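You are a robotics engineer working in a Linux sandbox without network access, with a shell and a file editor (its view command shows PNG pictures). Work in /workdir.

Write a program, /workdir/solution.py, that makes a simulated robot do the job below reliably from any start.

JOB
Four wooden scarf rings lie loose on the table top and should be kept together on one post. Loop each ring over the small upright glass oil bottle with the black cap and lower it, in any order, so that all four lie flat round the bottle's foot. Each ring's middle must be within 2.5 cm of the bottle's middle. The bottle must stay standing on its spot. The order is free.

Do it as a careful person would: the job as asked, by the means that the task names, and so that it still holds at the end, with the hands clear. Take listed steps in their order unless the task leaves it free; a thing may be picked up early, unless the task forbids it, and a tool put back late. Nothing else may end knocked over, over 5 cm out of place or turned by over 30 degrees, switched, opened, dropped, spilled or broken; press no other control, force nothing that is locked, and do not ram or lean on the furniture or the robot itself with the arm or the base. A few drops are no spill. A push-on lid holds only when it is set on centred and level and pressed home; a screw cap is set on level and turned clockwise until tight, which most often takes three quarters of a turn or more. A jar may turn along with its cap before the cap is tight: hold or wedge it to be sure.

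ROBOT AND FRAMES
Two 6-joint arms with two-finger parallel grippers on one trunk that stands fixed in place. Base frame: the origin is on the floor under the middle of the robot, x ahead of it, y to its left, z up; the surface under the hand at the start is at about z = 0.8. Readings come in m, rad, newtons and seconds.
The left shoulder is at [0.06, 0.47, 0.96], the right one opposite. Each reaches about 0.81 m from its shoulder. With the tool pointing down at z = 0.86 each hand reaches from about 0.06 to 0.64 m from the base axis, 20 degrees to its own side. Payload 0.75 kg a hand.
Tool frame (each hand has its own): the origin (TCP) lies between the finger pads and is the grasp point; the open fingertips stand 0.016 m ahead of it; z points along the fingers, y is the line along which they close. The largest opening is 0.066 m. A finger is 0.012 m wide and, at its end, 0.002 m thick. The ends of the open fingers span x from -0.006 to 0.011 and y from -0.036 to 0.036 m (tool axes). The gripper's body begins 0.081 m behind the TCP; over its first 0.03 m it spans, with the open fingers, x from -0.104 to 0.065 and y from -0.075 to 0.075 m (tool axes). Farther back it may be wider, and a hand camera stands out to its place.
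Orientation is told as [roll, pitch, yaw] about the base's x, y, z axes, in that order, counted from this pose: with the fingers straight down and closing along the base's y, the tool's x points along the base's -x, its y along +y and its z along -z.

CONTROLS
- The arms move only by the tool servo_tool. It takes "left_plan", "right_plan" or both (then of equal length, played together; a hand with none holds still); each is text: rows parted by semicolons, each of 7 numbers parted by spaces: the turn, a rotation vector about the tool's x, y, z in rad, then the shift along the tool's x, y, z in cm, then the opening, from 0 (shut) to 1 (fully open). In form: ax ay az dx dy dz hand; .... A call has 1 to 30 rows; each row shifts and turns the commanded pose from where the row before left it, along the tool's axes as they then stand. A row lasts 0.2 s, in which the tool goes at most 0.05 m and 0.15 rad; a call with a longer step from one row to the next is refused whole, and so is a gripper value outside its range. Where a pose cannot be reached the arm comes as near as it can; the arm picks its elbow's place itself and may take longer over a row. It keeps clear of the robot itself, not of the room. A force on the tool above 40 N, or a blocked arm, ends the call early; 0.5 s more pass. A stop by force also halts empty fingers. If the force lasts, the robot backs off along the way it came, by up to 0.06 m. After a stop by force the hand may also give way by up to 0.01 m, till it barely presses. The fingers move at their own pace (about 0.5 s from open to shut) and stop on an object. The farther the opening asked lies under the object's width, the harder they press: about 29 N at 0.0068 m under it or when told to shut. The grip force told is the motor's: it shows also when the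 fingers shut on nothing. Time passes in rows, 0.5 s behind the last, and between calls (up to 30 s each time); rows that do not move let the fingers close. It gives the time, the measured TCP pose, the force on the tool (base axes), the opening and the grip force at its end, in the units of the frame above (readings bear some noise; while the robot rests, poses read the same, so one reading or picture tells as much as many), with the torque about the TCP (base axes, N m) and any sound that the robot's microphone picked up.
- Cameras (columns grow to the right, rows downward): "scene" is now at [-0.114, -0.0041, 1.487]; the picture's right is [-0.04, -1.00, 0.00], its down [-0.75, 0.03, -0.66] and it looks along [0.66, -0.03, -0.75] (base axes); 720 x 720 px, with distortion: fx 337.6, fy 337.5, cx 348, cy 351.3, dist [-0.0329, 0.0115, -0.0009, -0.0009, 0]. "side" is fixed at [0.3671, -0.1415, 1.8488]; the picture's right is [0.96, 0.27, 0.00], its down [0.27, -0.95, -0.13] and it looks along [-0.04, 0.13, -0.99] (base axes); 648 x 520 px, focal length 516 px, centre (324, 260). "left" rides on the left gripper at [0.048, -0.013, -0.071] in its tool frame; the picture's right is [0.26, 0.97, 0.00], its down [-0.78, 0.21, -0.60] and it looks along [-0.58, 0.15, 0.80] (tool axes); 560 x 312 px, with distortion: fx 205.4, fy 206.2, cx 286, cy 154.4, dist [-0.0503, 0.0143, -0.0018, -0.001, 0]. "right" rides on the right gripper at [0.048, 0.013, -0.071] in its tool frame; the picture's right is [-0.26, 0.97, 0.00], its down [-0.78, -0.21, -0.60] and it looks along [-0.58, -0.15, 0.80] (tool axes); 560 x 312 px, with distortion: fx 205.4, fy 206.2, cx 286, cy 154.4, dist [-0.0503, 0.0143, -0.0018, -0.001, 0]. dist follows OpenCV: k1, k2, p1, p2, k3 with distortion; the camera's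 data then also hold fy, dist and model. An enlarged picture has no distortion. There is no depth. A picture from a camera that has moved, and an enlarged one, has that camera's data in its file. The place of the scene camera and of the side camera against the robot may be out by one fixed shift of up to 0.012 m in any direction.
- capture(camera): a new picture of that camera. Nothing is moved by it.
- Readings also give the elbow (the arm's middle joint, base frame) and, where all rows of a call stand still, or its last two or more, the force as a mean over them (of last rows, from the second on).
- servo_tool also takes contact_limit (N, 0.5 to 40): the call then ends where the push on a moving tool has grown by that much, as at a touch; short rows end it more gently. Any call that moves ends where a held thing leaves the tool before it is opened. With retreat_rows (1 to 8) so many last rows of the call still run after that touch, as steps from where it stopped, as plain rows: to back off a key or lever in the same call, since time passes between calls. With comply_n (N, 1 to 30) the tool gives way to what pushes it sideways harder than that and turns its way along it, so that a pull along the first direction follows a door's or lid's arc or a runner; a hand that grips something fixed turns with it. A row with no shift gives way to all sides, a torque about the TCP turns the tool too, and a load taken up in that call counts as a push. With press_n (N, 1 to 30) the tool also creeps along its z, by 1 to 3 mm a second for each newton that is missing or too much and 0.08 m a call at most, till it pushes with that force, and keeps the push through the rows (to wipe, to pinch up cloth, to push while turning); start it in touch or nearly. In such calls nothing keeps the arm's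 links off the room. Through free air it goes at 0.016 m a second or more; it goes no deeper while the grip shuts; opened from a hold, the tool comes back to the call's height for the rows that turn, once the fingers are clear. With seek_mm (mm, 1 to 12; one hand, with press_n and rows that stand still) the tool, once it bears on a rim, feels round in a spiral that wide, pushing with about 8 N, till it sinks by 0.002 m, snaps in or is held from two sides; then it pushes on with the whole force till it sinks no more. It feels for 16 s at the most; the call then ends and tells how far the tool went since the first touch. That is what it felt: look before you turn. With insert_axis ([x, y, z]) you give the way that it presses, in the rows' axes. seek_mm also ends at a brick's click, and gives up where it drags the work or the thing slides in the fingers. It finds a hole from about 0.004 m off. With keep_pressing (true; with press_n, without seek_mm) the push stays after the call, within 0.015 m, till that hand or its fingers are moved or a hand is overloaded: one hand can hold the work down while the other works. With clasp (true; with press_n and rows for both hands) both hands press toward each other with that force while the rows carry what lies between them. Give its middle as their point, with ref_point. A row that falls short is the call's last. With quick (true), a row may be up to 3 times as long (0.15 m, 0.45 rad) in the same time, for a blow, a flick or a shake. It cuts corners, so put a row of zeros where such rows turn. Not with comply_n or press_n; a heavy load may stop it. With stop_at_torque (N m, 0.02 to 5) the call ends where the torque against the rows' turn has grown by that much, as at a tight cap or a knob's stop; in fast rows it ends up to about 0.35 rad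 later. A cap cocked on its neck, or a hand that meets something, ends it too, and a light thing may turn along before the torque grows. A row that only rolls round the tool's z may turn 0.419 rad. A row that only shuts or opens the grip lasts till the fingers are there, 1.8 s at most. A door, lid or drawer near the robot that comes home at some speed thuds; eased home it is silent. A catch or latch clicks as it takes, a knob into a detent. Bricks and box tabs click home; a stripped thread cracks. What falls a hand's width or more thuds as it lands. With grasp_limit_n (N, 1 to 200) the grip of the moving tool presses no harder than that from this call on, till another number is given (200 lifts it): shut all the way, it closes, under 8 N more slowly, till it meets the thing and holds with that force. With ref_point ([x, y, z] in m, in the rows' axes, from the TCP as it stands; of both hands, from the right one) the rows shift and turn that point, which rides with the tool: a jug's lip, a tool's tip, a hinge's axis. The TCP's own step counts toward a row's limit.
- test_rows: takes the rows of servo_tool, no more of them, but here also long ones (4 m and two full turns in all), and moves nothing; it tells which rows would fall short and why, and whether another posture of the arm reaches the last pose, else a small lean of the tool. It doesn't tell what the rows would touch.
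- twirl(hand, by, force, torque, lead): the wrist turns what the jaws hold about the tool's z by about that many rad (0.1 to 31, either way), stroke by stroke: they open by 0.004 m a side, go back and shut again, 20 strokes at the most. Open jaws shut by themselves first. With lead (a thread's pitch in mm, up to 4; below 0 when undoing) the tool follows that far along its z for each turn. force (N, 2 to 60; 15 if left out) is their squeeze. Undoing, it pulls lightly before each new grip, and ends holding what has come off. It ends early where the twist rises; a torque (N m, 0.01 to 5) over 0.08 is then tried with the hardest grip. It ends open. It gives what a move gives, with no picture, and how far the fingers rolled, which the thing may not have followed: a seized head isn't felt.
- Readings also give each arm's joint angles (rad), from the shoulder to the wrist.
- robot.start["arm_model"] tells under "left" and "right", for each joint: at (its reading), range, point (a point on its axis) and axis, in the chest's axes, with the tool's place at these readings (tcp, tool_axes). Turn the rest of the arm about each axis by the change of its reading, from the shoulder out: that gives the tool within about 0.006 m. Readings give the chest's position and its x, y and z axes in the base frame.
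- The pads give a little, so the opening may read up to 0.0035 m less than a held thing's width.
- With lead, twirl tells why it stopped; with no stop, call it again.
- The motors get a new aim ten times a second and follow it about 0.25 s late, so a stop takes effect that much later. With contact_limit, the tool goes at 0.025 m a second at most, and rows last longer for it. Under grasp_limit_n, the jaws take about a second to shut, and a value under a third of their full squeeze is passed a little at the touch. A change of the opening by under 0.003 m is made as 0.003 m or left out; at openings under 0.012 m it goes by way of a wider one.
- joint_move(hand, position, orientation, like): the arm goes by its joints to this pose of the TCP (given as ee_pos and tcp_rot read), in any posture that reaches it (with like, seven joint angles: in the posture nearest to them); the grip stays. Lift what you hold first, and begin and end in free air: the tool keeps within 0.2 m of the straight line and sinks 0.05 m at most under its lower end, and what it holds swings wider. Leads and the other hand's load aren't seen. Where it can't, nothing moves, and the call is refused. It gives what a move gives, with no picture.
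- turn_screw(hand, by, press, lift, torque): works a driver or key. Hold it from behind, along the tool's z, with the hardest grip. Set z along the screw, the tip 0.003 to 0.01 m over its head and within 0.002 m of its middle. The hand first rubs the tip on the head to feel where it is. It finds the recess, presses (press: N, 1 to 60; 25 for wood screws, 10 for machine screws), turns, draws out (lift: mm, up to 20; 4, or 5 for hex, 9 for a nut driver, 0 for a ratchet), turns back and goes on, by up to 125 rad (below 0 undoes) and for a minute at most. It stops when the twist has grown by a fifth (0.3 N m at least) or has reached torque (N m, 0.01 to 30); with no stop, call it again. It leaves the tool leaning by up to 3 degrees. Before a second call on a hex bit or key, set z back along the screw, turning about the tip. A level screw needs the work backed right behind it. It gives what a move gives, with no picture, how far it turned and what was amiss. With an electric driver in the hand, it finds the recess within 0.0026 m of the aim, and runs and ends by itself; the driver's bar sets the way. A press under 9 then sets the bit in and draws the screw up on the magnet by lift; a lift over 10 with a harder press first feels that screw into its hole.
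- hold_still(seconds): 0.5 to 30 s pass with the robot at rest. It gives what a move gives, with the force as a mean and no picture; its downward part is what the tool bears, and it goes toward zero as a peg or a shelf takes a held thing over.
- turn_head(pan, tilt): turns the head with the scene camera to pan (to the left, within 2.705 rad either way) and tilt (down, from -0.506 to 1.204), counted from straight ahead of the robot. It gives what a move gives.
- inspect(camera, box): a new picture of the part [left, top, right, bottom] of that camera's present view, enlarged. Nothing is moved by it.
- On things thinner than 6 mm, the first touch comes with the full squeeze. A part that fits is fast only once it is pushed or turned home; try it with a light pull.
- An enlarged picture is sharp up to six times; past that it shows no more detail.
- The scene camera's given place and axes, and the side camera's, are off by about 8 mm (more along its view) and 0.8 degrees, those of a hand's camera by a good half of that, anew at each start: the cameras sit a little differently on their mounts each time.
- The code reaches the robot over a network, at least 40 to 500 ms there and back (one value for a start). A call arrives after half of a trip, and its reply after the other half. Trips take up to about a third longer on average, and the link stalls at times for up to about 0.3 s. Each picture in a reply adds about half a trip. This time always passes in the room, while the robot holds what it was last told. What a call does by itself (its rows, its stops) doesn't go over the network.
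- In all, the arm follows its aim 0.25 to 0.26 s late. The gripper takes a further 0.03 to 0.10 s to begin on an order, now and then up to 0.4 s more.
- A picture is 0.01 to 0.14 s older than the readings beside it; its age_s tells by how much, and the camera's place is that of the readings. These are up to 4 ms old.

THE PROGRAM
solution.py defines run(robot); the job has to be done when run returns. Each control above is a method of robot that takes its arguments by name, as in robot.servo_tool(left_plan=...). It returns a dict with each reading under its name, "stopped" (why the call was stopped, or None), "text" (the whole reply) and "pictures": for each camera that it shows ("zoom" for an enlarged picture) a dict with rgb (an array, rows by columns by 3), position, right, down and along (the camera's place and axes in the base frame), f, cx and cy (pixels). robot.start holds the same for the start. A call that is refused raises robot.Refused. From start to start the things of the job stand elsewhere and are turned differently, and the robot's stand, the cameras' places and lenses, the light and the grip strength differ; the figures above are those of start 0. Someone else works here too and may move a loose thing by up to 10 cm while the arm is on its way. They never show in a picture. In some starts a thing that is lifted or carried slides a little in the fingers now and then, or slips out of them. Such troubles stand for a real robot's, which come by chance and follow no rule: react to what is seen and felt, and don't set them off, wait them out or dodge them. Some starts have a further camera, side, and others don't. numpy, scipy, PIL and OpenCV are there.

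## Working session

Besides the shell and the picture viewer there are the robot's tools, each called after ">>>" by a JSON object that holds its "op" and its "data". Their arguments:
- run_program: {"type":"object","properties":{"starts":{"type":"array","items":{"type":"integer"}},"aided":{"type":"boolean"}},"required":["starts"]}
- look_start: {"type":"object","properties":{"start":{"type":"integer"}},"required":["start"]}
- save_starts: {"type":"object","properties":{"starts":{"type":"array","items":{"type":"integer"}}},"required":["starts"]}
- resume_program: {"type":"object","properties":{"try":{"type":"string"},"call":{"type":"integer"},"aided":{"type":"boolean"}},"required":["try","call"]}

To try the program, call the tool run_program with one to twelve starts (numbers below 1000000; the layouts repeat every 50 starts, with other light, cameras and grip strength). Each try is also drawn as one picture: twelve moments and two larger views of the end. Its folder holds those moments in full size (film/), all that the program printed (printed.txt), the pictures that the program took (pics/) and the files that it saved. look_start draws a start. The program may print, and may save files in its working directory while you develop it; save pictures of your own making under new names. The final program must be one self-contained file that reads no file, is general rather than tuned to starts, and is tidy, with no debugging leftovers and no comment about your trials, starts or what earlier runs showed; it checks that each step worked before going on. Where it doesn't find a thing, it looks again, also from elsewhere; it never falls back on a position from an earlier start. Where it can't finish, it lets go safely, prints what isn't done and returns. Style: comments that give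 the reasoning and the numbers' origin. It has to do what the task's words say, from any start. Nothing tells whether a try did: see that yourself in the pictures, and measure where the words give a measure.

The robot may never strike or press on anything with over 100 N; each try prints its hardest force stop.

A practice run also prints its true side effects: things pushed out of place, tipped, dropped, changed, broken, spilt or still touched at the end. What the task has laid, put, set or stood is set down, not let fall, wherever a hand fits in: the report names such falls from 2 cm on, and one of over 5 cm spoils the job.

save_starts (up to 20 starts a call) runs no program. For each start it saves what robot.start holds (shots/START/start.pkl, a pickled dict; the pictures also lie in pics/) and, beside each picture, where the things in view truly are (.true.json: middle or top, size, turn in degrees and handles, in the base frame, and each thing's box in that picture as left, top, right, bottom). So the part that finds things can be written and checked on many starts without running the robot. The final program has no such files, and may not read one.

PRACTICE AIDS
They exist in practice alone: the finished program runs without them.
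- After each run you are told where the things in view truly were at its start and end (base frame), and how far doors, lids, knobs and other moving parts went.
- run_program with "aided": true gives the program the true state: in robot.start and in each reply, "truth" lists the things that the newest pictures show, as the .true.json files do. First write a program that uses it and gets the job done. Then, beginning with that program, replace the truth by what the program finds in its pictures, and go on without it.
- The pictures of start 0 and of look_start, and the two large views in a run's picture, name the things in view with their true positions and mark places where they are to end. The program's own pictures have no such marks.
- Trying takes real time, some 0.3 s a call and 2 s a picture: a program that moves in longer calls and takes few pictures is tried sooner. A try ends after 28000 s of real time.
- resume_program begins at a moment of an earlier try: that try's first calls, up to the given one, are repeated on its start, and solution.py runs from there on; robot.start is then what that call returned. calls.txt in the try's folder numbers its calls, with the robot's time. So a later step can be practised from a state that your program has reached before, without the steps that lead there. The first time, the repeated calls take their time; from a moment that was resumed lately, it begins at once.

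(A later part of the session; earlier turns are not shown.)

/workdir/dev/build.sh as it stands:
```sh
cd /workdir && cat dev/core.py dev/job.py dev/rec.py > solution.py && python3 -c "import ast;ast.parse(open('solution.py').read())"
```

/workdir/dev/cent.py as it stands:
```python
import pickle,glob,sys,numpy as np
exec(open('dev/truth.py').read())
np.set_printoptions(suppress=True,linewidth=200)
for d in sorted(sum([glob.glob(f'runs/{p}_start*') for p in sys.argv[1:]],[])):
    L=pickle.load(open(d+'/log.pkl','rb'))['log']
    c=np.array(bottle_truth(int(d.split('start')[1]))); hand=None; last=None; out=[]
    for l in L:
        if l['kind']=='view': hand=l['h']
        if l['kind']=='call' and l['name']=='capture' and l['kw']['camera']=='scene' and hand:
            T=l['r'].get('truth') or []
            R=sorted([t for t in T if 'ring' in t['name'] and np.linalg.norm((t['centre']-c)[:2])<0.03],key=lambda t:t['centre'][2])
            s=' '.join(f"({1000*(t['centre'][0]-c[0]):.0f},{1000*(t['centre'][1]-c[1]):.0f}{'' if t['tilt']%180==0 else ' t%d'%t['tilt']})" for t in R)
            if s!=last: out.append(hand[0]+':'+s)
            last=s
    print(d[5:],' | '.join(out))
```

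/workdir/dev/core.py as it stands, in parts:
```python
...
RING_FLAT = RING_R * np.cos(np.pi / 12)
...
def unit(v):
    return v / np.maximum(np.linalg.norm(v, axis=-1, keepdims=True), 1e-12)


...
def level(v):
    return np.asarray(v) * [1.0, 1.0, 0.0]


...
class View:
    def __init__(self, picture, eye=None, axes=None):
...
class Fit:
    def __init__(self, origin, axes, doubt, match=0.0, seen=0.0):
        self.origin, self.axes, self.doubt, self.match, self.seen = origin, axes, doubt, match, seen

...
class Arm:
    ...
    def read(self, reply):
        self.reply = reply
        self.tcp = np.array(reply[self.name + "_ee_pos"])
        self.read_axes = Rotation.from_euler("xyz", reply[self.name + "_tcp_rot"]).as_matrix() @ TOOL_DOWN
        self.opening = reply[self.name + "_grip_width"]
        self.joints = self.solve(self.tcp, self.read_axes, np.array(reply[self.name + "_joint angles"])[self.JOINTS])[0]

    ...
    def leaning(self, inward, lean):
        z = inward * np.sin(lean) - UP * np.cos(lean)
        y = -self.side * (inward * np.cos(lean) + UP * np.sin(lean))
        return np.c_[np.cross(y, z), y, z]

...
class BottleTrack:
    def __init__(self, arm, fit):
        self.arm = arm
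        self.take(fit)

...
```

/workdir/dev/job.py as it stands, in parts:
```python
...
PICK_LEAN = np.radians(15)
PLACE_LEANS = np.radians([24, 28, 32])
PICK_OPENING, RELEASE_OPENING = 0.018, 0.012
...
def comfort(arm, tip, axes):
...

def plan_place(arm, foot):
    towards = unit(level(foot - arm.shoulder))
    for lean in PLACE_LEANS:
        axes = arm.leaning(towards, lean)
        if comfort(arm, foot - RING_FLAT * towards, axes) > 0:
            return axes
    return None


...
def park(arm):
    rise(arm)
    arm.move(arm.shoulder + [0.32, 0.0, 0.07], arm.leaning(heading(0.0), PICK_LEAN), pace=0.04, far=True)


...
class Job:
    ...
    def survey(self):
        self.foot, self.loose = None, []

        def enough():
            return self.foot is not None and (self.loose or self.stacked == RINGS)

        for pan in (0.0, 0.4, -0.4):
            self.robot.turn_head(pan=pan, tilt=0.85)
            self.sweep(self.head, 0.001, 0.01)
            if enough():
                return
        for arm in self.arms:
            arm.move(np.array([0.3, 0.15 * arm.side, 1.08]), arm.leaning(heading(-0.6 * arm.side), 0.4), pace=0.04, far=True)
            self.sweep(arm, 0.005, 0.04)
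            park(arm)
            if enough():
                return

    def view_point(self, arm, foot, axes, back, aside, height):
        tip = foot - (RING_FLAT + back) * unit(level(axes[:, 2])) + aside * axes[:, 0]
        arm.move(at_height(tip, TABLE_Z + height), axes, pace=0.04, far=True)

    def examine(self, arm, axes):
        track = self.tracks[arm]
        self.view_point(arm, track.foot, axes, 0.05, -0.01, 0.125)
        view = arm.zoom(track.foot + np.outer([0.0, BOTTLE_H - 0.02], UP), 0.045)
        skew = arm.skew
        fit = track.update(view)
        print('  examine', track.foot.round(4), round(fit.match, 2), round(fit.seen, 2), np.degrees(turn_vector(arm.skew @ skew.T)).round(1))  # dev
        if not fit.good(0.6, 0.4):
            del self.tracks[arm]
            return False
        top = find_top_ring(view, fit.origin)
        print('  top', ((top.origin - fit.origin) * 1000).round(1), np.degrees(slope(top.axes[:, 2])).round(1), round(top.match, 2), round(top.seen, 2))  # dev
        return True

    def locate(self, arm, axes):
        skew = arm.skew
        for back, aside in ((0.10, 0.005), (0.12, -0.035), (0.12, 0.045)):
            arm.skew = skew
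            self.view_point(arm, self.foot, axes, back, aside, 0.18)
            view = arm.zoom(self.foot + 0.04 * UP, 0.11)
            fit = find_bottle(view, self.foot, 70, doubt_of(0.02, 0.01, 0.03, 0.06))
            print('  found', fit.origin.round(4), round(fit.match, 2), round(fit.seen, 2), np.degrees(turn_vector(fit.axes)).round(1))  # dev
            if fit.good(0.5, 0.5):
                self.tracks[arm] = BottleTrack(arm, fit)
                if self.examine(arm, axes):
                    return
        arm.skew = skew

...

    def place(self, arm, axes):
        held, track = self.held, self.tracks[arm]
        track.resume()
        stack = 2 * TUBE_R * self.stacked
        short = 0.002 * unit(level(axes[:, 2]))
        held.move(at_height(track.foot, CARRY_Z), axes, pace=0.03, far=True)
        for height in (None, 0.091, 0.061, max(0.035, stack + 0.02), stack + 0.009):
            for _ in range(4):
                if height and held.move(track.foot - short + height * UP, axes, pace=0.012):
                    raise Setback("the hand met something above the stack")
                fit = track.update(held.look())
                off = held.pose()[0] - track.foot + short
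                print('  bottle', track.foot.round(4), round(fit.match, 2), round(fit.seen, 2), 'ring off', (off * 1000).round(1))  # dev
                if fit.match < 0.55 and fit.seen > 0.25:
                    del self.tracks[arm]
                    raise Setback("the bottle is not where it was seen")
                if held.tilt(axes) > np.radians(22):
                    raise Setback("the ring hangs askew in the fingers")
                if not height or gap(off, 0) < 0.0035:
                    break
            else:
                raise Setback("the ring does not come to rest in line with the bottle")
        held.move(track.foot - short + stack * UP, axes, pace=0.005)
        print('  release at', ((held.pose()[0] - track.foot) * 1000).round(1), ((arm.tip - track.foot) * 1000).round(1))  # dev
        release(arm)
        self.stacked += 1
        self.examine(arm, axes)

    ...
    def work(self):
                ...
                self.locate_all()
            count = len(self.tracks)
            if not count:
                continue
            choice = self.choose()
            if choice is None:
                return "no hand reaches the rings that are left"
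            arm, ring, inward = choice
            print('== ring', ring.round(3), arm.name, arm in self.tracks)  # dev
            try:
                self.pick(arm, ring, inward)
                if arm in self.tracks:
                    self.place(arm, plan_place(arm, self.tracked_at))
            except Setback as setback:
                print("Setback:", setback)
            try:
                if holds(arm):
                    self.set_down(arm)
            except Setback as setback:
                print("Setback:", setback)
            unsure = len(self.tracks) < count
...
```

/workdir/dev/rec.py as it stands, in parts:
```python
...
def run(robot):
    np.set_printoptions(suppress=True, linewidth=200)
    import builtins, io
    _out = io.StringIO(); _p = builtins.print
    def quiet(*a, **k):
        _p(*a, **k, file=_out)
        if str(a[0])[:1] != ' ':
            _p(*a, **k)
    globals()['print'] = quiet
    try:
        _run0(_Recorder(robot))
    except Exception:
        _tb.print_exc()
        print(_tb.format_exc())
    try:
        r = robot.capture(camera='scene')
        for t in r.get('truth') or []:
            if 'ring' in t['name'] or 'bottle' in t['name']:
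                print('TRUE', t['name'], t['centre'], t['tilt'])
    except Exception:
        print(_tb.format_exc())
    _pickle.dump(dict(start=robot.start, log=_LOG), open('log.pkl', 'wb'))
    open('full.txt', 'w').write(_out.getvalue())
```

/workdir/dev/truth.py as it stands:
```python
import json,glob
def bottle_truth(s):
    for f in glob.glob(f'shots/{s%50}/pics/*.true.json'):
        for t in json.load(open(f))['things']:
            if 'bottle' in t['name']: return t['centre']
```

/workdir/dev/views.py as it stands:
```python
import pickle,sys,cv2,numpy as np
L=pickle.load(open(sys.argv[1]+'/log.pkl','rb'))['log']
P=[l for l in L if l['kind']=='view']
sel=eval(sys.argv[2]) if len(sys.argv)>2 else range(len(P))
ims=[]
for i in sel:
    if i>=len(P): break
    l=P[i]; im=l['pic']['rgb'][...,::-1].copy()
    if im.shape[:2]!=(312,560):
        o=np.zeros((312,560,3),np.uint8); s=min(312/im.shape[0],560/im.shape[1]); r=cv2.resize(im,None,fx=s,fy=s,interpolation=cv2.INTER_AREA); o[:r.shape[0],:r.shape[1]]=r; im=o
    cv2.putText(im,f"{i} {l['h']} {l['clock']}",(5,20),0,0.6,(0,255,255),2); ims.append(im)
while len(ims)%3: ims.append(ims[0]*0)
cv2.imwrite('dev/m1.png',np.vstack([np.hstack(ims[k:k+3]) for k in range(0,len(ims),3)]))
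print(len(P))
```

>>> {"op": "run_program", "data": {"starts": [5,6,7,8,9,11], "aided": true}}

```text
start 5: the program ran to its end; ended at 224 s after 147 calls; force stops 0; side effects: none; picture: runs/012_start5/film.png
truly, at the start (base frame, m): wooden scarf ring middle [0.483, 0.128, 0.803], turned 112.0 degrees; sorting table top [0.855, 0.425, 0.8], turned -90.0 degrees; wooden scarf ring middle [0.552, -0.239, 0.803], turned 54.0 degrees; wooden scarf ring middle [0.336, -0.002, 0.803], turned 18.0 degrees; wooden scarf ring middle [0.328, 0.111, 0.803], turned -50.0 degrees; lid middle [0.525, 0.02, 0.874], turned -90.0 degrees; oil dropper bottle middle [0.525, 0.02, 0.84], turned -90.0 degrees; right table drawer middle [0.438, -0.112, 0.676], slid to 0.0 (shut 0.0, open 0.3)
truly, at the end (base frame, m): wooden scarf ring middle [0.524, 0.021, 0.81], turned 117.0 degrees; sorting table top [0.855, 0.425, 0.8], turned -90.0 degrees; wooden scarf ring middle [0.526, 0.017, 0.824], turned -3.0 degrees; wooden scarf ring middle [0.523, 0.019, 0.817], turned 59.0 degrees; wooden scarf ring middle [0.524, 0.02, 0.803], turned -31.0 degrees; middle table drawer middle [0.439, 0.425, 0.676], slid to 0.0 (shut 0.0, open 0.3)
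truly, parts that move: right table drawer slides from 0 (shut) to 300 (open) mm: 0 at the start, 0 to 0 on the way, 0 at the end; middle table drawer slides from 0 (shut) to 300 (open) mm: 0 at the start, 0 to 0 on the way, 0 at the end
== ring [0.319 0.114 0.804] left True
== ring [0.481 0.132 0.804] left True
== ring [ 0.554 -0.248  0.804] right True
== ring [ 0.327 -0.002  0.804] right True
None
TRUE wooden scarf ring [0.524, 0.021, 0.81] 0
TRUE wooden scarf ring [0.526, 0.017, 0.824] 0
TRUE wooden scarf ring [0.523, 0.019, 0.817] 0
TRUE wooden scarf ring [0.524, 0.02, 0.803] 0

start 6: the program ran to its end; ended at 190 s after 146 calls; force stops 0; side effects: none; picture: runs/012_start6/film.png
truly, at the start (base frame, m): wooden scarf ring middle [0.448, 0.224, 0.803], turned 4.0 degrees; sorting table top [0.805, 0.425, 0.8], turned -90.0 degrees; wooden scarf ring middle [0.447, -0.303, 0.803], turned -165.0 degrees; wooden scarf ring middle [0.321, -0.235, 0.803], turned -106.0 degrees; wooden scarf ring middle [0.404, 0.116, 0.803], turned -106.0 degrees; lid middle [0.475, 0.02, 0.874], turned -90.0 degrees; oil dropper bottle middle [0.475, 0.02, 0.84], turned -90.0 degrees; right table drawer middle [0.388, -0.112, 0.676], slid to 0.0 (shut 0.0, open 0.3)
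truly, at the end (base frame, m): wooden scarf ring middle [0.475, 0.02, 0.803], turned -91.0 degrees; sorting table top [0.805, 0.425, 0.8], turned -90.0 degrees; wooden scarf ring middle [0.477, 0.018, 0.81], turned -150.0 degrees; wooden scarf ring middle [0.474, 0.022, 0.817], turned -5.0 degrees; wooden scarf ring middle [0.473, 0.023, 0.824], turned -123.0 degrees; square scarf middle [0.717, 0.64, 0.814], its own corners [[0.471, 0.883, 0.814], [0.477, 0.402, 0.814], [0.962, 0.394, 0.815], [0.965, 0.888, 0.814]], 97% lying open; pressing mat middle [0.717, 0.64, 0.806], turned -90.0 degrees
truly, parts that move: right table drawer slides from 0 (shut) to 300 (open) mm: 0 at the start, 0 to 0 on the way, 0 at the end
== ring [ 0.321 -0.235  0.803] right True
== ring [ 0.445 -0.301  0.803] right True
== ring [0.446 0.22  0.803] left True
== ring [0.402 0.113 0.803] left True
None
TRUE wooden scarf ring [0.475, 0.02, 0.803] 0
TRUE wooden scarf ring [0.477, 0.018, 0.81] 0
TRUE wooden scarf ring [0.474, 0.022, 0.817] 0
TRUE wooden scarf ring [0.473, 0.023, 0.824] 0

start 7: the program ran to its end; ended at 175 s after 146 calls; force stops 0; side effects: none; picture: runs/012_start7/film.png
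truly, at the start (base frame, m): wooden scarf ring middle [0.455, 0.137, 0.803], turned -171.0 degrees; sorting table top [0.805, 0.425, 0.8], turned -90.0 degrees; wooden scarf ring middle [0.362, -0.136, 0.803], turned 179.0 degrees; wooden scarf ring middle [0.451, -0.077, 0.803], turned 157.0 degrees; wooden scarf ring middle [0.298, 0.23, 0.803], turned 8.0 degrees; lid middle [0.475, 0.02, 0.874], turned -90.0 degrees; oil dropper bottle middle [0.475, 0.02, 0.84], turned -90.0 degrees
truly, at the end (base frame, m): wooden scarf ring middle [0.476, 0.02, 0.817], turned 179.0 degrees; sorting table top [0.805, 0.425, 0.8], turned -90.0 degrees; wooden scarf ring middle [0.476, 0.017, 0.81], turned -178.0 degrees; wooden scarf ring middle [0.475, 0.018, 0.824], turned 151.0 degrees; wooden scarf ring middle [0.477, 0.02, 0.803], turned -5.0 degrees; square scarf middle [0.717, 0.64, 0.814], its own corners [[0.471, 0.883, 0.814], [0.477, 0.402, 0.814], [0.962, 0.394, 0.815], [0.965, 0.888, 0.814]], 97% lying open
== ring [0.293 0.235 0.804] left True
== ring [ 0.357 -0.14   0.803] right True
== ring [0.454 0.139 0.803] left True
== ring [ 0.449 -0.08   0.804] right True
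None
TRUE wooden scarf ring [0.476, 0.02, 0.817] 0
TRUE wooden scarf ring [0.476, 0.017, 0.81] 0
TRUE wooden scarf ring [0.475, 0.018, 0.824] 0
TRUE wooden scarf ring [0.477, 0.02, 0.803] 0

start 8: the program ran to its end; ended at 229 s after 144 calls; force stops 0; side effects: none; picture: runs/012_start8/film.png
truly, at the start (base frame, m): wooden scarf ring middle [0.415, 0.177, 0.803], turned -28.0 degrees; sorting table top [0.805, 0.375, 0.8], turned -90.0 degrees; wooden scarf ring middle [0.473, -0.318, 0.803], turned -129.0 degrees; wooden scarf ring middle [0.314, -0.243, 0.803], turned -67.0 degrees; wooden scarf ring middle [0.364, 0.036, 0.803], turned -170.0 degrees; lid middle [0.475, -0.03, 0.874], turned -90.0 degrees; oil dropper bottle middle [0.475, -0.03, 0.84], turned -90.0 degrees; right table drawer middle [0.388, -0.162, 0.676], slid to 0.0 (shut 0.0, open 0.3)
truly, at the end (base frame, m): wooden scarf ring middle [0.475, -0.03, 0.817], turned -38.0 degrees; sorting table top [0.805, 0.375, 0.8], turned -90.0 degrees; wooden scarf ring middle [0.475, -0.032, 0.81], turned -89.0 degrees; wooden scarf ring middle [0.476, -0.031, 0.803], turned -63.0 degrees; wooden scarf ring middle [0.476, -0.03, 0.824], turned -156.0 degrees; middle table drawer middle [0.388, 0.375, 0.676], slid to 0.0 (shut 0.0, open 0.3); square scarf middle [0.717, 0.59, 0.814], its own corners [[0.471, 0.833, 0.814], [0.477, 0.352, 0.814], [0.962, 0.344, 0.815], [0.965, 0.838, 0.814]], 97% lying open; pressing mat middle [0.717, 0.59, 0.806], turned -90.0 degrees
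truly, parts that move: right table drawer slides from 0 (shut) to 300 (open) mm: 0 at the start, 0 to 0 on the way, 0 at the end; middle table drawer slides from 0 (shut) to 300 (open) mm: 0 at the start, 0 to 0 on the way, 0 at the end
== ring [ 0.309 -0.246  0.804] right True
== ring [ 0.469 -0.32   0.803] right True
== ring [0.413 0.179 0.804] left True
== ring [0.361 0.036 0.803] left True
None
TRUE wooden scarf ring [0.475, -0.03, 0.817] 0
TRUE wooden scarf ring [0.475, -0.032, 0.81] 0
TRUE wooden scarf ring [0.476, -0.031, 0.803] 0
TRUE wooden scarf ring [0.476, -0.03, 0.824] 0

start 9: the program ran to its end; ended at 178 s after 144 calls; force stops 0; side effects: none; picture: runs/012_start9/film.png
truly, at the start (base frame, m): wooden scarf ring middle [0.511, 0.234, 0.803], turned -73.0 degrees; sorting table top [0.805, 0.425, 0.8], turned -90.0 degrees; wooden scarf ring middle [0.543, -0.138, 0.803], turned 88.0 degrees; wooden scarf ring middle [0.376, -0.112, 0.803], turned -48.0 degrees; wooden scarf ring middle [0.327, 0.107, 0.803], turned -138.0 degrees; lid middle [0.475, 0.02, 0.874], turned -90.0 degrees; oil dropper bottle middle [0.475, 0.02, 0.84], turned -90.0 degrees
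truly, at the end (base frame, m): wooden scarf ring middle [0.475, 0.019, 0.81], turned -57.0 degrees; sorting table top [0.805, 0.425, 0.8], turned -90.0 degrees; wooden scarf ring middle [0.475, 0.018, 0.824], turned 92.0 degrees; wooden scarf ring middle [0.474, 0.023, 0.817], turned -93.0 degrees; wooden scarf ring middle [0.476, 0.021, 0.803], turned -123.0 degrees; square scarf middle [0.717, 0.64, 0.814], its own corners [[0.471, 0.883, 0.814], [0.477, 0.402, 0.814], [0.962, 0.394, 0.815], [0.965, 0.888, 0.814]], 97% lying open
== ring [0.326 0.111 0.804] left True
== ring [ 0.37  -0.111  0.803] right True
== ring [0.515 0.236 0.803] left True
== ring [ 0.537 -0.14   0.803] right True
None
TRUE wooden scarf ring [0.475, 0.019, 0.81] 0
TRUE wooden scarf ring [0.475, 0.018, 0.824] 0
TRUE wooden scarf ring [0.474, 0.023, 0.817] 0
TRUE wooden scarf ring [0.476, 0.021, 0.803] 0

start 11: the program ran to its end; ended at 208 s after 150 calls; force stops 0; side effects: none; picture: runs/012_start11/film.png
truly, at the start (base frame, m): wooden scarf ring middle [0.485, 0.219, 0.803], turned -176.0 degrees; sorting table top [0.855, 0.475, 0.8], turned -90.0 degrees; wooden scarf ring middle [0.575, -0.067, 0.803], turned -104.0 degrees; wooden scarf ring middle [0.341, -0.191, 0.803], turned 50.0 degrees; wooden scarf ring middle [0.342, 0.058, 0.803], turned 74.0 degrees; lid middle [0.525, 0.07, 0.874], turned -90.0 degrees; oil dropper bottle middle [0.525, 0.07, 0.84], turned -90.0 degrees; right table drawer middle [0.438, -0.062, 0.676], slid to 0.0 (shut 0.0, open 0.3)
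truly, at the end (base frame, m): wooden scarf ring middle [0.525, 0.076, 0.81], turned -178.0 degrees; sorting table top [0.855, 0.475, 0.8], turned -90.0 degrees; wooden scarf ring middle [0.531, 0.075, 0.824], turned -82.0 degrees; wooden scarf ring middle [0.532, 0.073, 0.803], turned 63.0 degrees; wooden scarf ring middle [0.529, 0.075, 0.817], turned 91.0 degrees; middle table drawer middle [0.439, 0.475, 0.676], slid to 0.0 (shut 0.0, open 0.3)
truly, parts that move: right table drawer slides from 0 (shut) to 300 (open) mm: 0 at the start, 0 to 0 on the way, 0 at the end; middle table drawer slides from 0 (shut) to 300 (open) mm: 0 at the start, 0 to 0 on the way, 0 at the end
== ring [ 0.331 -0.19   0.803] right True
== ring [0.481 0.227 0.804] left True
== ring [0.334 0.064 0.804] left True
== ring [ 0.569 -0.065  0.804] right True
None
TRUE wooden scarf ring [0.525, 0.076, 0.81] 1
TRUE wooden scarf ring [0.531, 0.075, 0.824] 1
TRUE wooden scarf ring [0.532, 0.073, 0.803] 0
TRUE wooden scarf ring [0.529, 0.075, 0.817] 1
```

```bash
cd /workdir; python3 dev/cent.py 012; grep -E '^(==|  found|  bottle|  release|Setback|  examine|  top|  scene bottle)' runs/012_start11/full.txt | cut -c1-120; for s in 5 6 7 8 9; do grep -E '^(  found|  top)' runs/012_start$s/full.txt | sed 's/  top//' | tr '\n' '|' | tr -s ' '; echo; done
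```

```text
012_start11 r:(7,3) | l:(7,3) (0,6 t1) | l:(7,3) (0,6 t1) (2,5 t1) | r:(7,3) (0,6 t1) (4,5 t1) (6,5 t1)
012_start5 l:(-1,0) | l:(-1,0) (-1,1) | r:(-1,0) (-1,1) (-1,-1) | r:(-1,0) (-1,1) (-2,-1) (1,-3)
012_start6 r:(0,-1) | r:(0,0) (2,-1) | l:(0,0) (2,-1) (-1,2) | l:(0,0) (2,-2) (-1,2) (-2,3)
012_start7 l:(2,0) | r:(2,0) (1,-3) | l:(2,0) (1,-3) (1,0) | r:(2,0) (1,-3) (1,0) (0,-2)
012_start8 r:(1,-1) | r:(1,-1) (0,-2) | l:(1,-1) (0,-2) (0,0) | l:(1,-1) (0,-2) (0,0) (1,0)
012_start9 l:(1,1) | r:(1,1) (0,-1) | l:(1,1) (0,-1) (-1,2) | r:(1,1) (0,-1) (-1,3) (0,-2)
  scene bottle [0.534  0.0717 0.8004] 0.65 0.95
  found [0.52   0.073  0.7975] 0.93 0.97 [ 2.4  0.3 -0. ]
  examine [0.525  0.0701 0.8016] 0.88 1.0 [0.1 0.  2.7]
  top [ 1.2 -1.6 17.9] 0.7 0.03 0.67
  found [0.5322 0.078  0.7995] 0.7 0.96 [-1.6 -2.3  0.1]
  examine [0.5213 0.081  0.7997] 0.73 0.93 [-0.4  0.6  0.1]
  top [0.  0.  3.5] 0.0 0.0 0.71
== ring [ 0.331 -0.19   0.803] right True
  bottle [0.523  0.078  0.7993] 0.65 0.66 ring off [ -3.5   6.  130. ]
  bottle [0.5213 0.0788 0.8002] 0.58 0.66 ring off [ -1.6  -0.6 100.4]
  bottle [0.5207 0.0795 0.8005] 0.68 0.43 ring off [ 2.3 -0.5 70. ]
  bottle [0.5205 0.0799 0.801 ] 0.7 0.24 ring off [-0.5 -0.8 43.9]
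  bottle [0.5205 0.0801 0.8005] 0.7 0.36 ring off [ 1.2  0.3 22.1]
  release at [ 0.3 -0.3 14.9] [-14.8 -17.8   4. ]
  examine [0.5222 0.0834 0.802 ] 0.83 0.95 [-0.2  0.2 -0.2]
  top [ 3.  -1.7  3.8] 2.0 0.99 0.69
  scene bottle [0.5277 0.0796 0.8003] 0.7 0.77
== ring [0.481 0.227 0.804] left True
  bottle [0.5296 0.0762 0.801 ] 0.75 0.66 ring off [ -2.8  -5.3 122.2]
  bottle [0.5297 0.0757 0.801 ] 0.79 0.78 ring off [ 0.6 -0.4 98.6]
  bottle [0.5288 0.0752 0.8014] 0.88 0.51 ring off [ 2.7  0.3 69.8]
  bottle [0.5286 0.0749 0.8014] 0.87 0.32 ring off [ 1.9 -0.7 42.4]
  bottle [0.5282 0.0748 0.8022] 0.9 0.28 ring off [-0.6  1.2 23.5]
  release at [-2.4  2.  12.7] [-22.3  18.9   7.9]
  examine [0.5288 0.0749 0.8021] 0.92 0.95 [-0.  -0.1 -0.3]
  top [-4.9  3.1 13.5] 1.3 0.91 0.73
  scene bottle [0.527  0.0798 0.8003] 0.64 0.86
== ring [0.334 0.064 0.804] left True
  bottle [0.5295 0.0758 0.8013] 0.82 0.65 ring off [  2.8  -4.8 121.8]
  bottle [0.5292 0.0756 0.8015] 0.86 0.78 ring off [-1.6  3.9 97.5]
  bottle [0.5294 0.0756 0.8013] 0.84 0.78 ring off [ 0.  -0.4 97.5]
  bottle [0.5288 0.0752 0.8014] 0.81 0.38 ring off [-1.1  2.9 63.9]
  bottle [0.5285 0.0751 0.8015] 0.78 0.35 ring off [ 1.3 -1.2 45.7]
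  bottle [0.5284 0.0751 0.8019] 0.98 0.32 ring off [ 0.5 -0.3 30. ]
  release at [-1.1  0.6 20.1] [-20.8  17.6  16.2]
  examine [0.529  0.0751 0.802 ] 0.9 0.96 [-0.1  0.  -0.3]
  top [-2.7  1.5 19.7] 2.8 0.79 0.71
  scene bottle [0.5265 0.0795 0.8004] 0.75 0.88
== ring [ 0.569 -0.065  0.804] right True
  bottle [0.5238 0.0817 0.8031] 0.8 0.65 ring off [  4.9   4.1 137. ]
  bottle [0.5237 0.0827 0.8023] 0.66 0.65 ring off [ -1.9  -2.5 107.2]
  bottle [0.5229 0.0828 0.802 ] 0.7 0.41 ring off [ 1.7  1.  70.6]
  bottle [0.5226 0.0829 0.8021] 0.71 0.31 ring off [-0.4 -0.1 49.2]
  bottle [0.5224 0.083  0.8023] 0.88 0.28 ring off [-0.3  0.  43.2]
  release at [-1.3 -1.  34.5] [-15.9 -18.5  21.9]
  examine [0.5231 0.0839 0.8029] 0.85 0.86 [-0.   0.1  0.1]
  top [ 2.2  0.  23. ] 2.7 0.75 0.71
  scene bottle [0.5273 0.0803 0.8003] 0.71 0.88
 found [0.5192 0.0154 0.8036] 0.88 1.0 [-2.2 2.1 0. ]| [ 1.4 -1. 17.9] 0.6 0.06 0.69| found [0.5242 0.0215 0.8007] 0.82 1.0 [1.6 2. 0. ]| [ 1.2 0.5 17.8] 0.5 0.03 0.69| [-2.9 1. 5.5] 2.1 0.98 0.73| [-3.2 1.9 11.7] 4.1 0.96 0.69| [-3.7 -1.8 18.4] 8.8 0.73 0.71| [ 1. -2.8 23.5] 3.5 0.82 0.67|
 found [0.4733 0.0129 0.8058] 0.91 0.8 [ 0. -0.5 -0. ]| [-0.3 0.7 24.3] 0.4 0.11 0.58| found [0.4803 0.0107 0.7926] 0.79 1.0 [-2.6 -0. -0. ]| [-0.5 -0.7 24.3] 0.4 0.03 0.67| [-0.8 -0.8 3.1] 0.4 0.99 0.71| [-2.7 -2.9 15.1] 8.6 0.88 0.69| [-4.9 3.7 21.2] 4.5 0.89 0.56| [-5.2 4.4 26.5] 7.1 0.74 0.58|
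 found [0.4743 0.0265 0.7945] 0.93 1.0 [ 2.5 -0.3 -0. ]| [ 1.9 -0.5 17.9] 0.6 0.12 0.65| found [0.4736 0.0175 0.7986] 0.89 1.0 [-1.2 0.3 -0. ]| [-1.3 -0.9 24.1] 0.7 0.11 0.71| [-0.4 1.6 4.1] 0.2 0.99 0.65| [-2.1 -2.6 12.6] 2.6 0.83 0.71| [-2.8 3.1 19.3] 8.2 0.73 0.6| [-4.3 -3.3 25.7] 8.0 0.8 0.71|
 found [ 0.4777 -0.0285 0.8006] 0.92 1.0 [-0.3 1.1 -0. ]| [ 1.3 -0.1 17.8] 0.5 0.08 0.5| found [ 0.4769 -0.0321 0.7985] 0.86 1.0 [-1.8 -0.6 -0. ]| [ 3.6 0.4 11.2] 1.3 0.06 0.67| [-0.3 -1.4 3. ] 0.9 0.94 0.71| [-1.3 -2.3 9.2] 2.3 0.95 0.69| [-0.9 1.2 17.9] 0.9 0.64 0.62| [-0.7 1.3 25.6] 1.2 0.84 0.56|
 found [0.4778 0.027 0.795 ] 0.92 1.0 [ 3. -1.2 -0. ]| [-0.8 -0.5 24.4] 0.3 0.12 0.69| found [0.4691 0.0368 0.8112] 0.84 1.0 [ 2.9 0.9 -0. ]| [ 0.7 0.2 17.7] 0.4 0.05 0.71| [-0.2 2.2 4.2] 1.2 0.99 0.71| [-0.9 -0.8 9.4] 1.4 0.9 0.71| [-5.1 4.2 23.2] 0.5 0.95 0.71| [ 0.1 -0.9 21.9] 6.6 0.63 0.71|
```

```bash
cd /workdir; python3 dev/views.py runs/012_start11 "[2,3,9,10,11,12,13,14,15]"; sed -n '/== ring \[ 0.331/,/examine/p' runs/012_start11/full.txt | tail -24 | cut -c1-190
```

```text
49
     43.2 right to [ 0.3145 -0.1967  0.8032] err [0.8 0.5 1.8] [ 0.  -0.1 -0.1] q [ 0.86  0.21  2.22 -0.23  0.44  1.95] F [-7.5, -6.8, 3.7] w 0.0182 
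     47.1 right to [ 0.3155 -0.1964  0.9204] err [ 0.2  0.2 -3.7] [-0.5 -0.2 -0.4] q [ 0.87 -0.03  2.08 -0.15  0.83  1.85] F [2.3, 1.1, -9.7] w 0.0065 
  held 0.0065 [ 0.4 24.6  5.2] [-0.8  1.  -0.4] [-0.1  1.  -0.2] 0.94 0.46
     51.3 right to [0.5052 0.0628 0.9197] err [-3.3  1.9  0.4] [-0.4  0.4  0.2] q [ 0.89  0.96  0.56 -0.06  1.06  1.59] F [-18.9, -24.4, -3.9] w 0.0065 
  held 0.0065 [-0.4 25.6  4.8] [-0.2 -0.1 -0.3] [-1.1  0.6 -0.8] 0.93 0.46
  bottle [0.523  0.078  0.7993] 0.65 0.66 ring off [ -3.5   6.  130. ]
     53.7 right to [0.5057 0.0586 0.8914] err [-3.2  0.1 -0.8] [-0.1  0.   0.1] q [ 0.88  0.91  0.75 -0.05  0.9   1.57] F [21.8, 27.4, 0.2] w 0.0065 
  held 0.0065 [-0.6 25.5  4.5] [ 0.2  0.1 -0.3] [-0.8  0.4 -0. ] 0.95 0.46
  bottle [0.5213 0.0788 0.8002] 0.58 0.66 ring off [ -1.6  -0.6 100.4]
     56.0 right to [0.5042 0.0593 0.8618] err [ 2.3  0.6 -2. ] [ 0.3  0.2 -0. ] q [ 0.88  0.95  0.78 -0.05  0.83  1.57] F [3.0, 4.2, 5.8] w 0.0065 
  held 0.0065 [-0.4 25.6  4.2] [ 0.2 -0.2 -0.8] [0.2 0.3 0.1] 0.93 0.46
  bottle [0.5207 0.0795 0.8005] 0.68 0.43 ring off [ 2.3 -0.5 70. ]
     58.0 right to [0.5042 0.0603 0.8353] err [-0.7 -0.4 -0.9] [-0.3  0.2  0.1] q [ 0.88  0.97  0.81 -0.07  0.78  1.59] F [-2.3, -4.3, 5.0] w 0.0065 
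  held 0.0065 [-0.2 25.4  3.3] [-0.   0.1  0. ] [ 0.1  0.8 -0.3] 0.84 0.46
  bottle [0.5205 0.0799 0.801 ] 0.7 0.24 ring off [-0.5 -0.8 43.9]
     60.0 right to [0.504  0.0607 0.8098] err [1.2 0.5 2. ] [ 0.2 -0.2 -0. ] q [ 0.88  1.    0.83 -0.08  0.72  1.59] F [2.7, 2.7, 4.6] w 0.0065 
  held 0.0065 [-0.2 25.4  3.3] [ 0.1 -0.1  0.3] [1.2 1.5 0.5] 0.78 0.46
  bottle [0.5205 0.0801 0.8005] 0.7 0.36 ring off [ 1.2  0.3 22.1]
     62.3 right to [0.504  0.0609 0.8003] err [1.7 1.4 4.1] [ 0.5 -0.6 -0.1] q [ 0.88  1.02  0.84 -0.08  0.69  1.6 ] F [-0.2, -1.9, 8.9] w 0.0065 
  release at [ 0.3 -0.3 14.9] [-14.8 -17.8   4. ]
     65.8 right to [0.4957 0.0506 0.8309] err [-0.9 -0.3 -3.5] [-0.3  0.1  0. ] q [ 0.88  0.91  0.97 -0.09  0.68  1.6 ] F [19.1, 22.8, -5.5] w 0.0125 
     67.9 right to [0.4948 0.0503 0.918 ] err [-0.3 -0.2 -0.6] [ 0.1 -0.1 -0.3] q [ 0.89  0.82  0.84 -0.07  0.89  1.59] F [0.8, 1.0, -8.2] w 0.0125 
     69.8 right to [0.4784 0.015  0.925 ] err [-0.7 -1.6 -1.7] [-0.2  0.2  0.1] q [ 0.86  0.65  1.12 -0.06  0.8   1.56] F [17.1, 22.1, -0.1] w 0.0125 
  examine [0.5222 0.0834 0.802 ] 0.83 0.95 [-0.2  0.2 -0.2]
```

View /workdir/dev/m1.png

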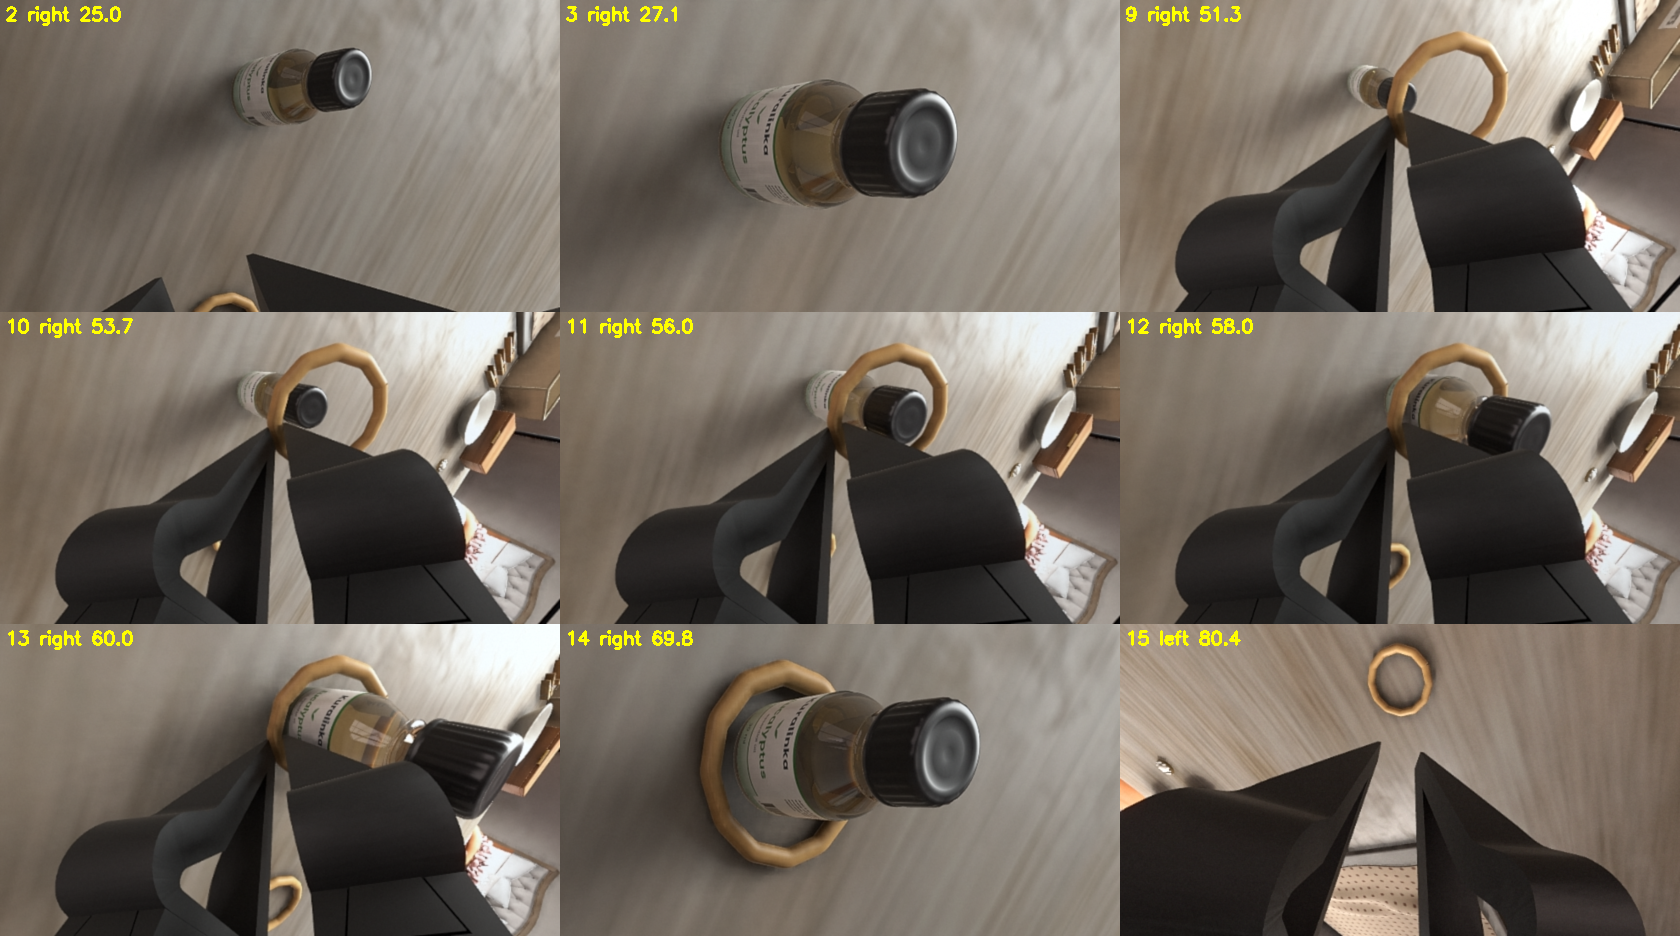

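```bash
cd /workdir; python3 - <<'E'
s=open('dev/core.py').read()
def rep(a,b,cnt=1):
    global s
    assert s.count(a)==cnt,(a,s.count(a))
    s=s.replace(a,b)
rep('''    def __init__(self, arm, fit):
        self.arm = arm
''','''    def __init__(self, arm, axes, fit):
        self.arm, self.axes = arm, axes
''')
open('dev/core.py','w').write(s)
s=open('dev/job.py').read()
rep('PLACE_LEANS = np.radians([24, 28, 32])','PLACE_LEANS = (np.radians([24, 28]), np.radians([32]))')
rep('''def plan_place(arm, foot):
    towards = unit(level(foot - arm.shoulder))
    for lean in PLACE_LEANS:
        axes = arm.leaning(towards, lean)
        if comfort(arm, foot - RING_FLAT * towards, axes) > 0:
            return axes
    return None
''','''def plan_place(arms, foot):
    plans = {}
    for leans in PLACE_LEANS:
        for arm in arms:
            towards = unit(level(foot - arm.shoulder))
            for axes in (arm.leaning(towards, lean) for lean in leans):
                if comfort(arm, foot - RING_FLAT * towards, axes) > 0:
                    plans.setdefault(arm, axes)
        if plans:
            break
    return plans
''')
rep('''    def examine(self, arm, axes):
        track = self.tracks[arm]
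        self.view_point(arm, track.foot, axes, 0.05''','''    def examine(self, arm):
        track = self.tracks[arm]
        self.view_point(arm, track.foot, track.axes, 0.05''')
rep('BottleTrack(arm, fit)\n                if self.examine(arm, axes):','BottleTrack(arm, axes, fit)\n                if self.examine(arm):')
rep('''        for arm in self.arms:
            axes = plan_place(arm, self.foot)
            if axes is not None:
                self.locate(arm, axes)
                park(arm)
''','''        for arm, axes in plan_place(self.arms, self.foot).items():
            self.locate(arm, axes)
            park(arm)
''')
rep('''    def place(self, arm, axes):
        held, track = self.held, self.tracks[arm]
''','''    def place(self, arm):
        held, track = self.held, self.tracks[arm]
        axes = track.axes
''')
rep('short = 0.002 *','short = 0.0015 *')
rep('self.examine(arm, axes)','self.examine(arm)')
rep('self.place(arm, plan_place(arm, self.tracked_at))','self.place(arm)')
open('dev/job.py','w').write(s)
s=open('dev/rec.py').read()
rep('''        for t in r.get('truth') or []:
            if 'ring' in t['name'] or 'bottle' in t['name']:
                print('TRUE', t['name'], t['centre'], t['tilt'])
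''','''        print('TILTS', [t['tilt'] for t in r.get('truth') or [] if 'ring' in t['name']])
''')
open('dev/rec.py','w').write(s)
s=open('dev/job.py').read()
rep("print('== ring'","print(' == ring'")
open('dev/job.py','w').write(s)
E
sh dev/build.sh
```

```text
(no output)
```

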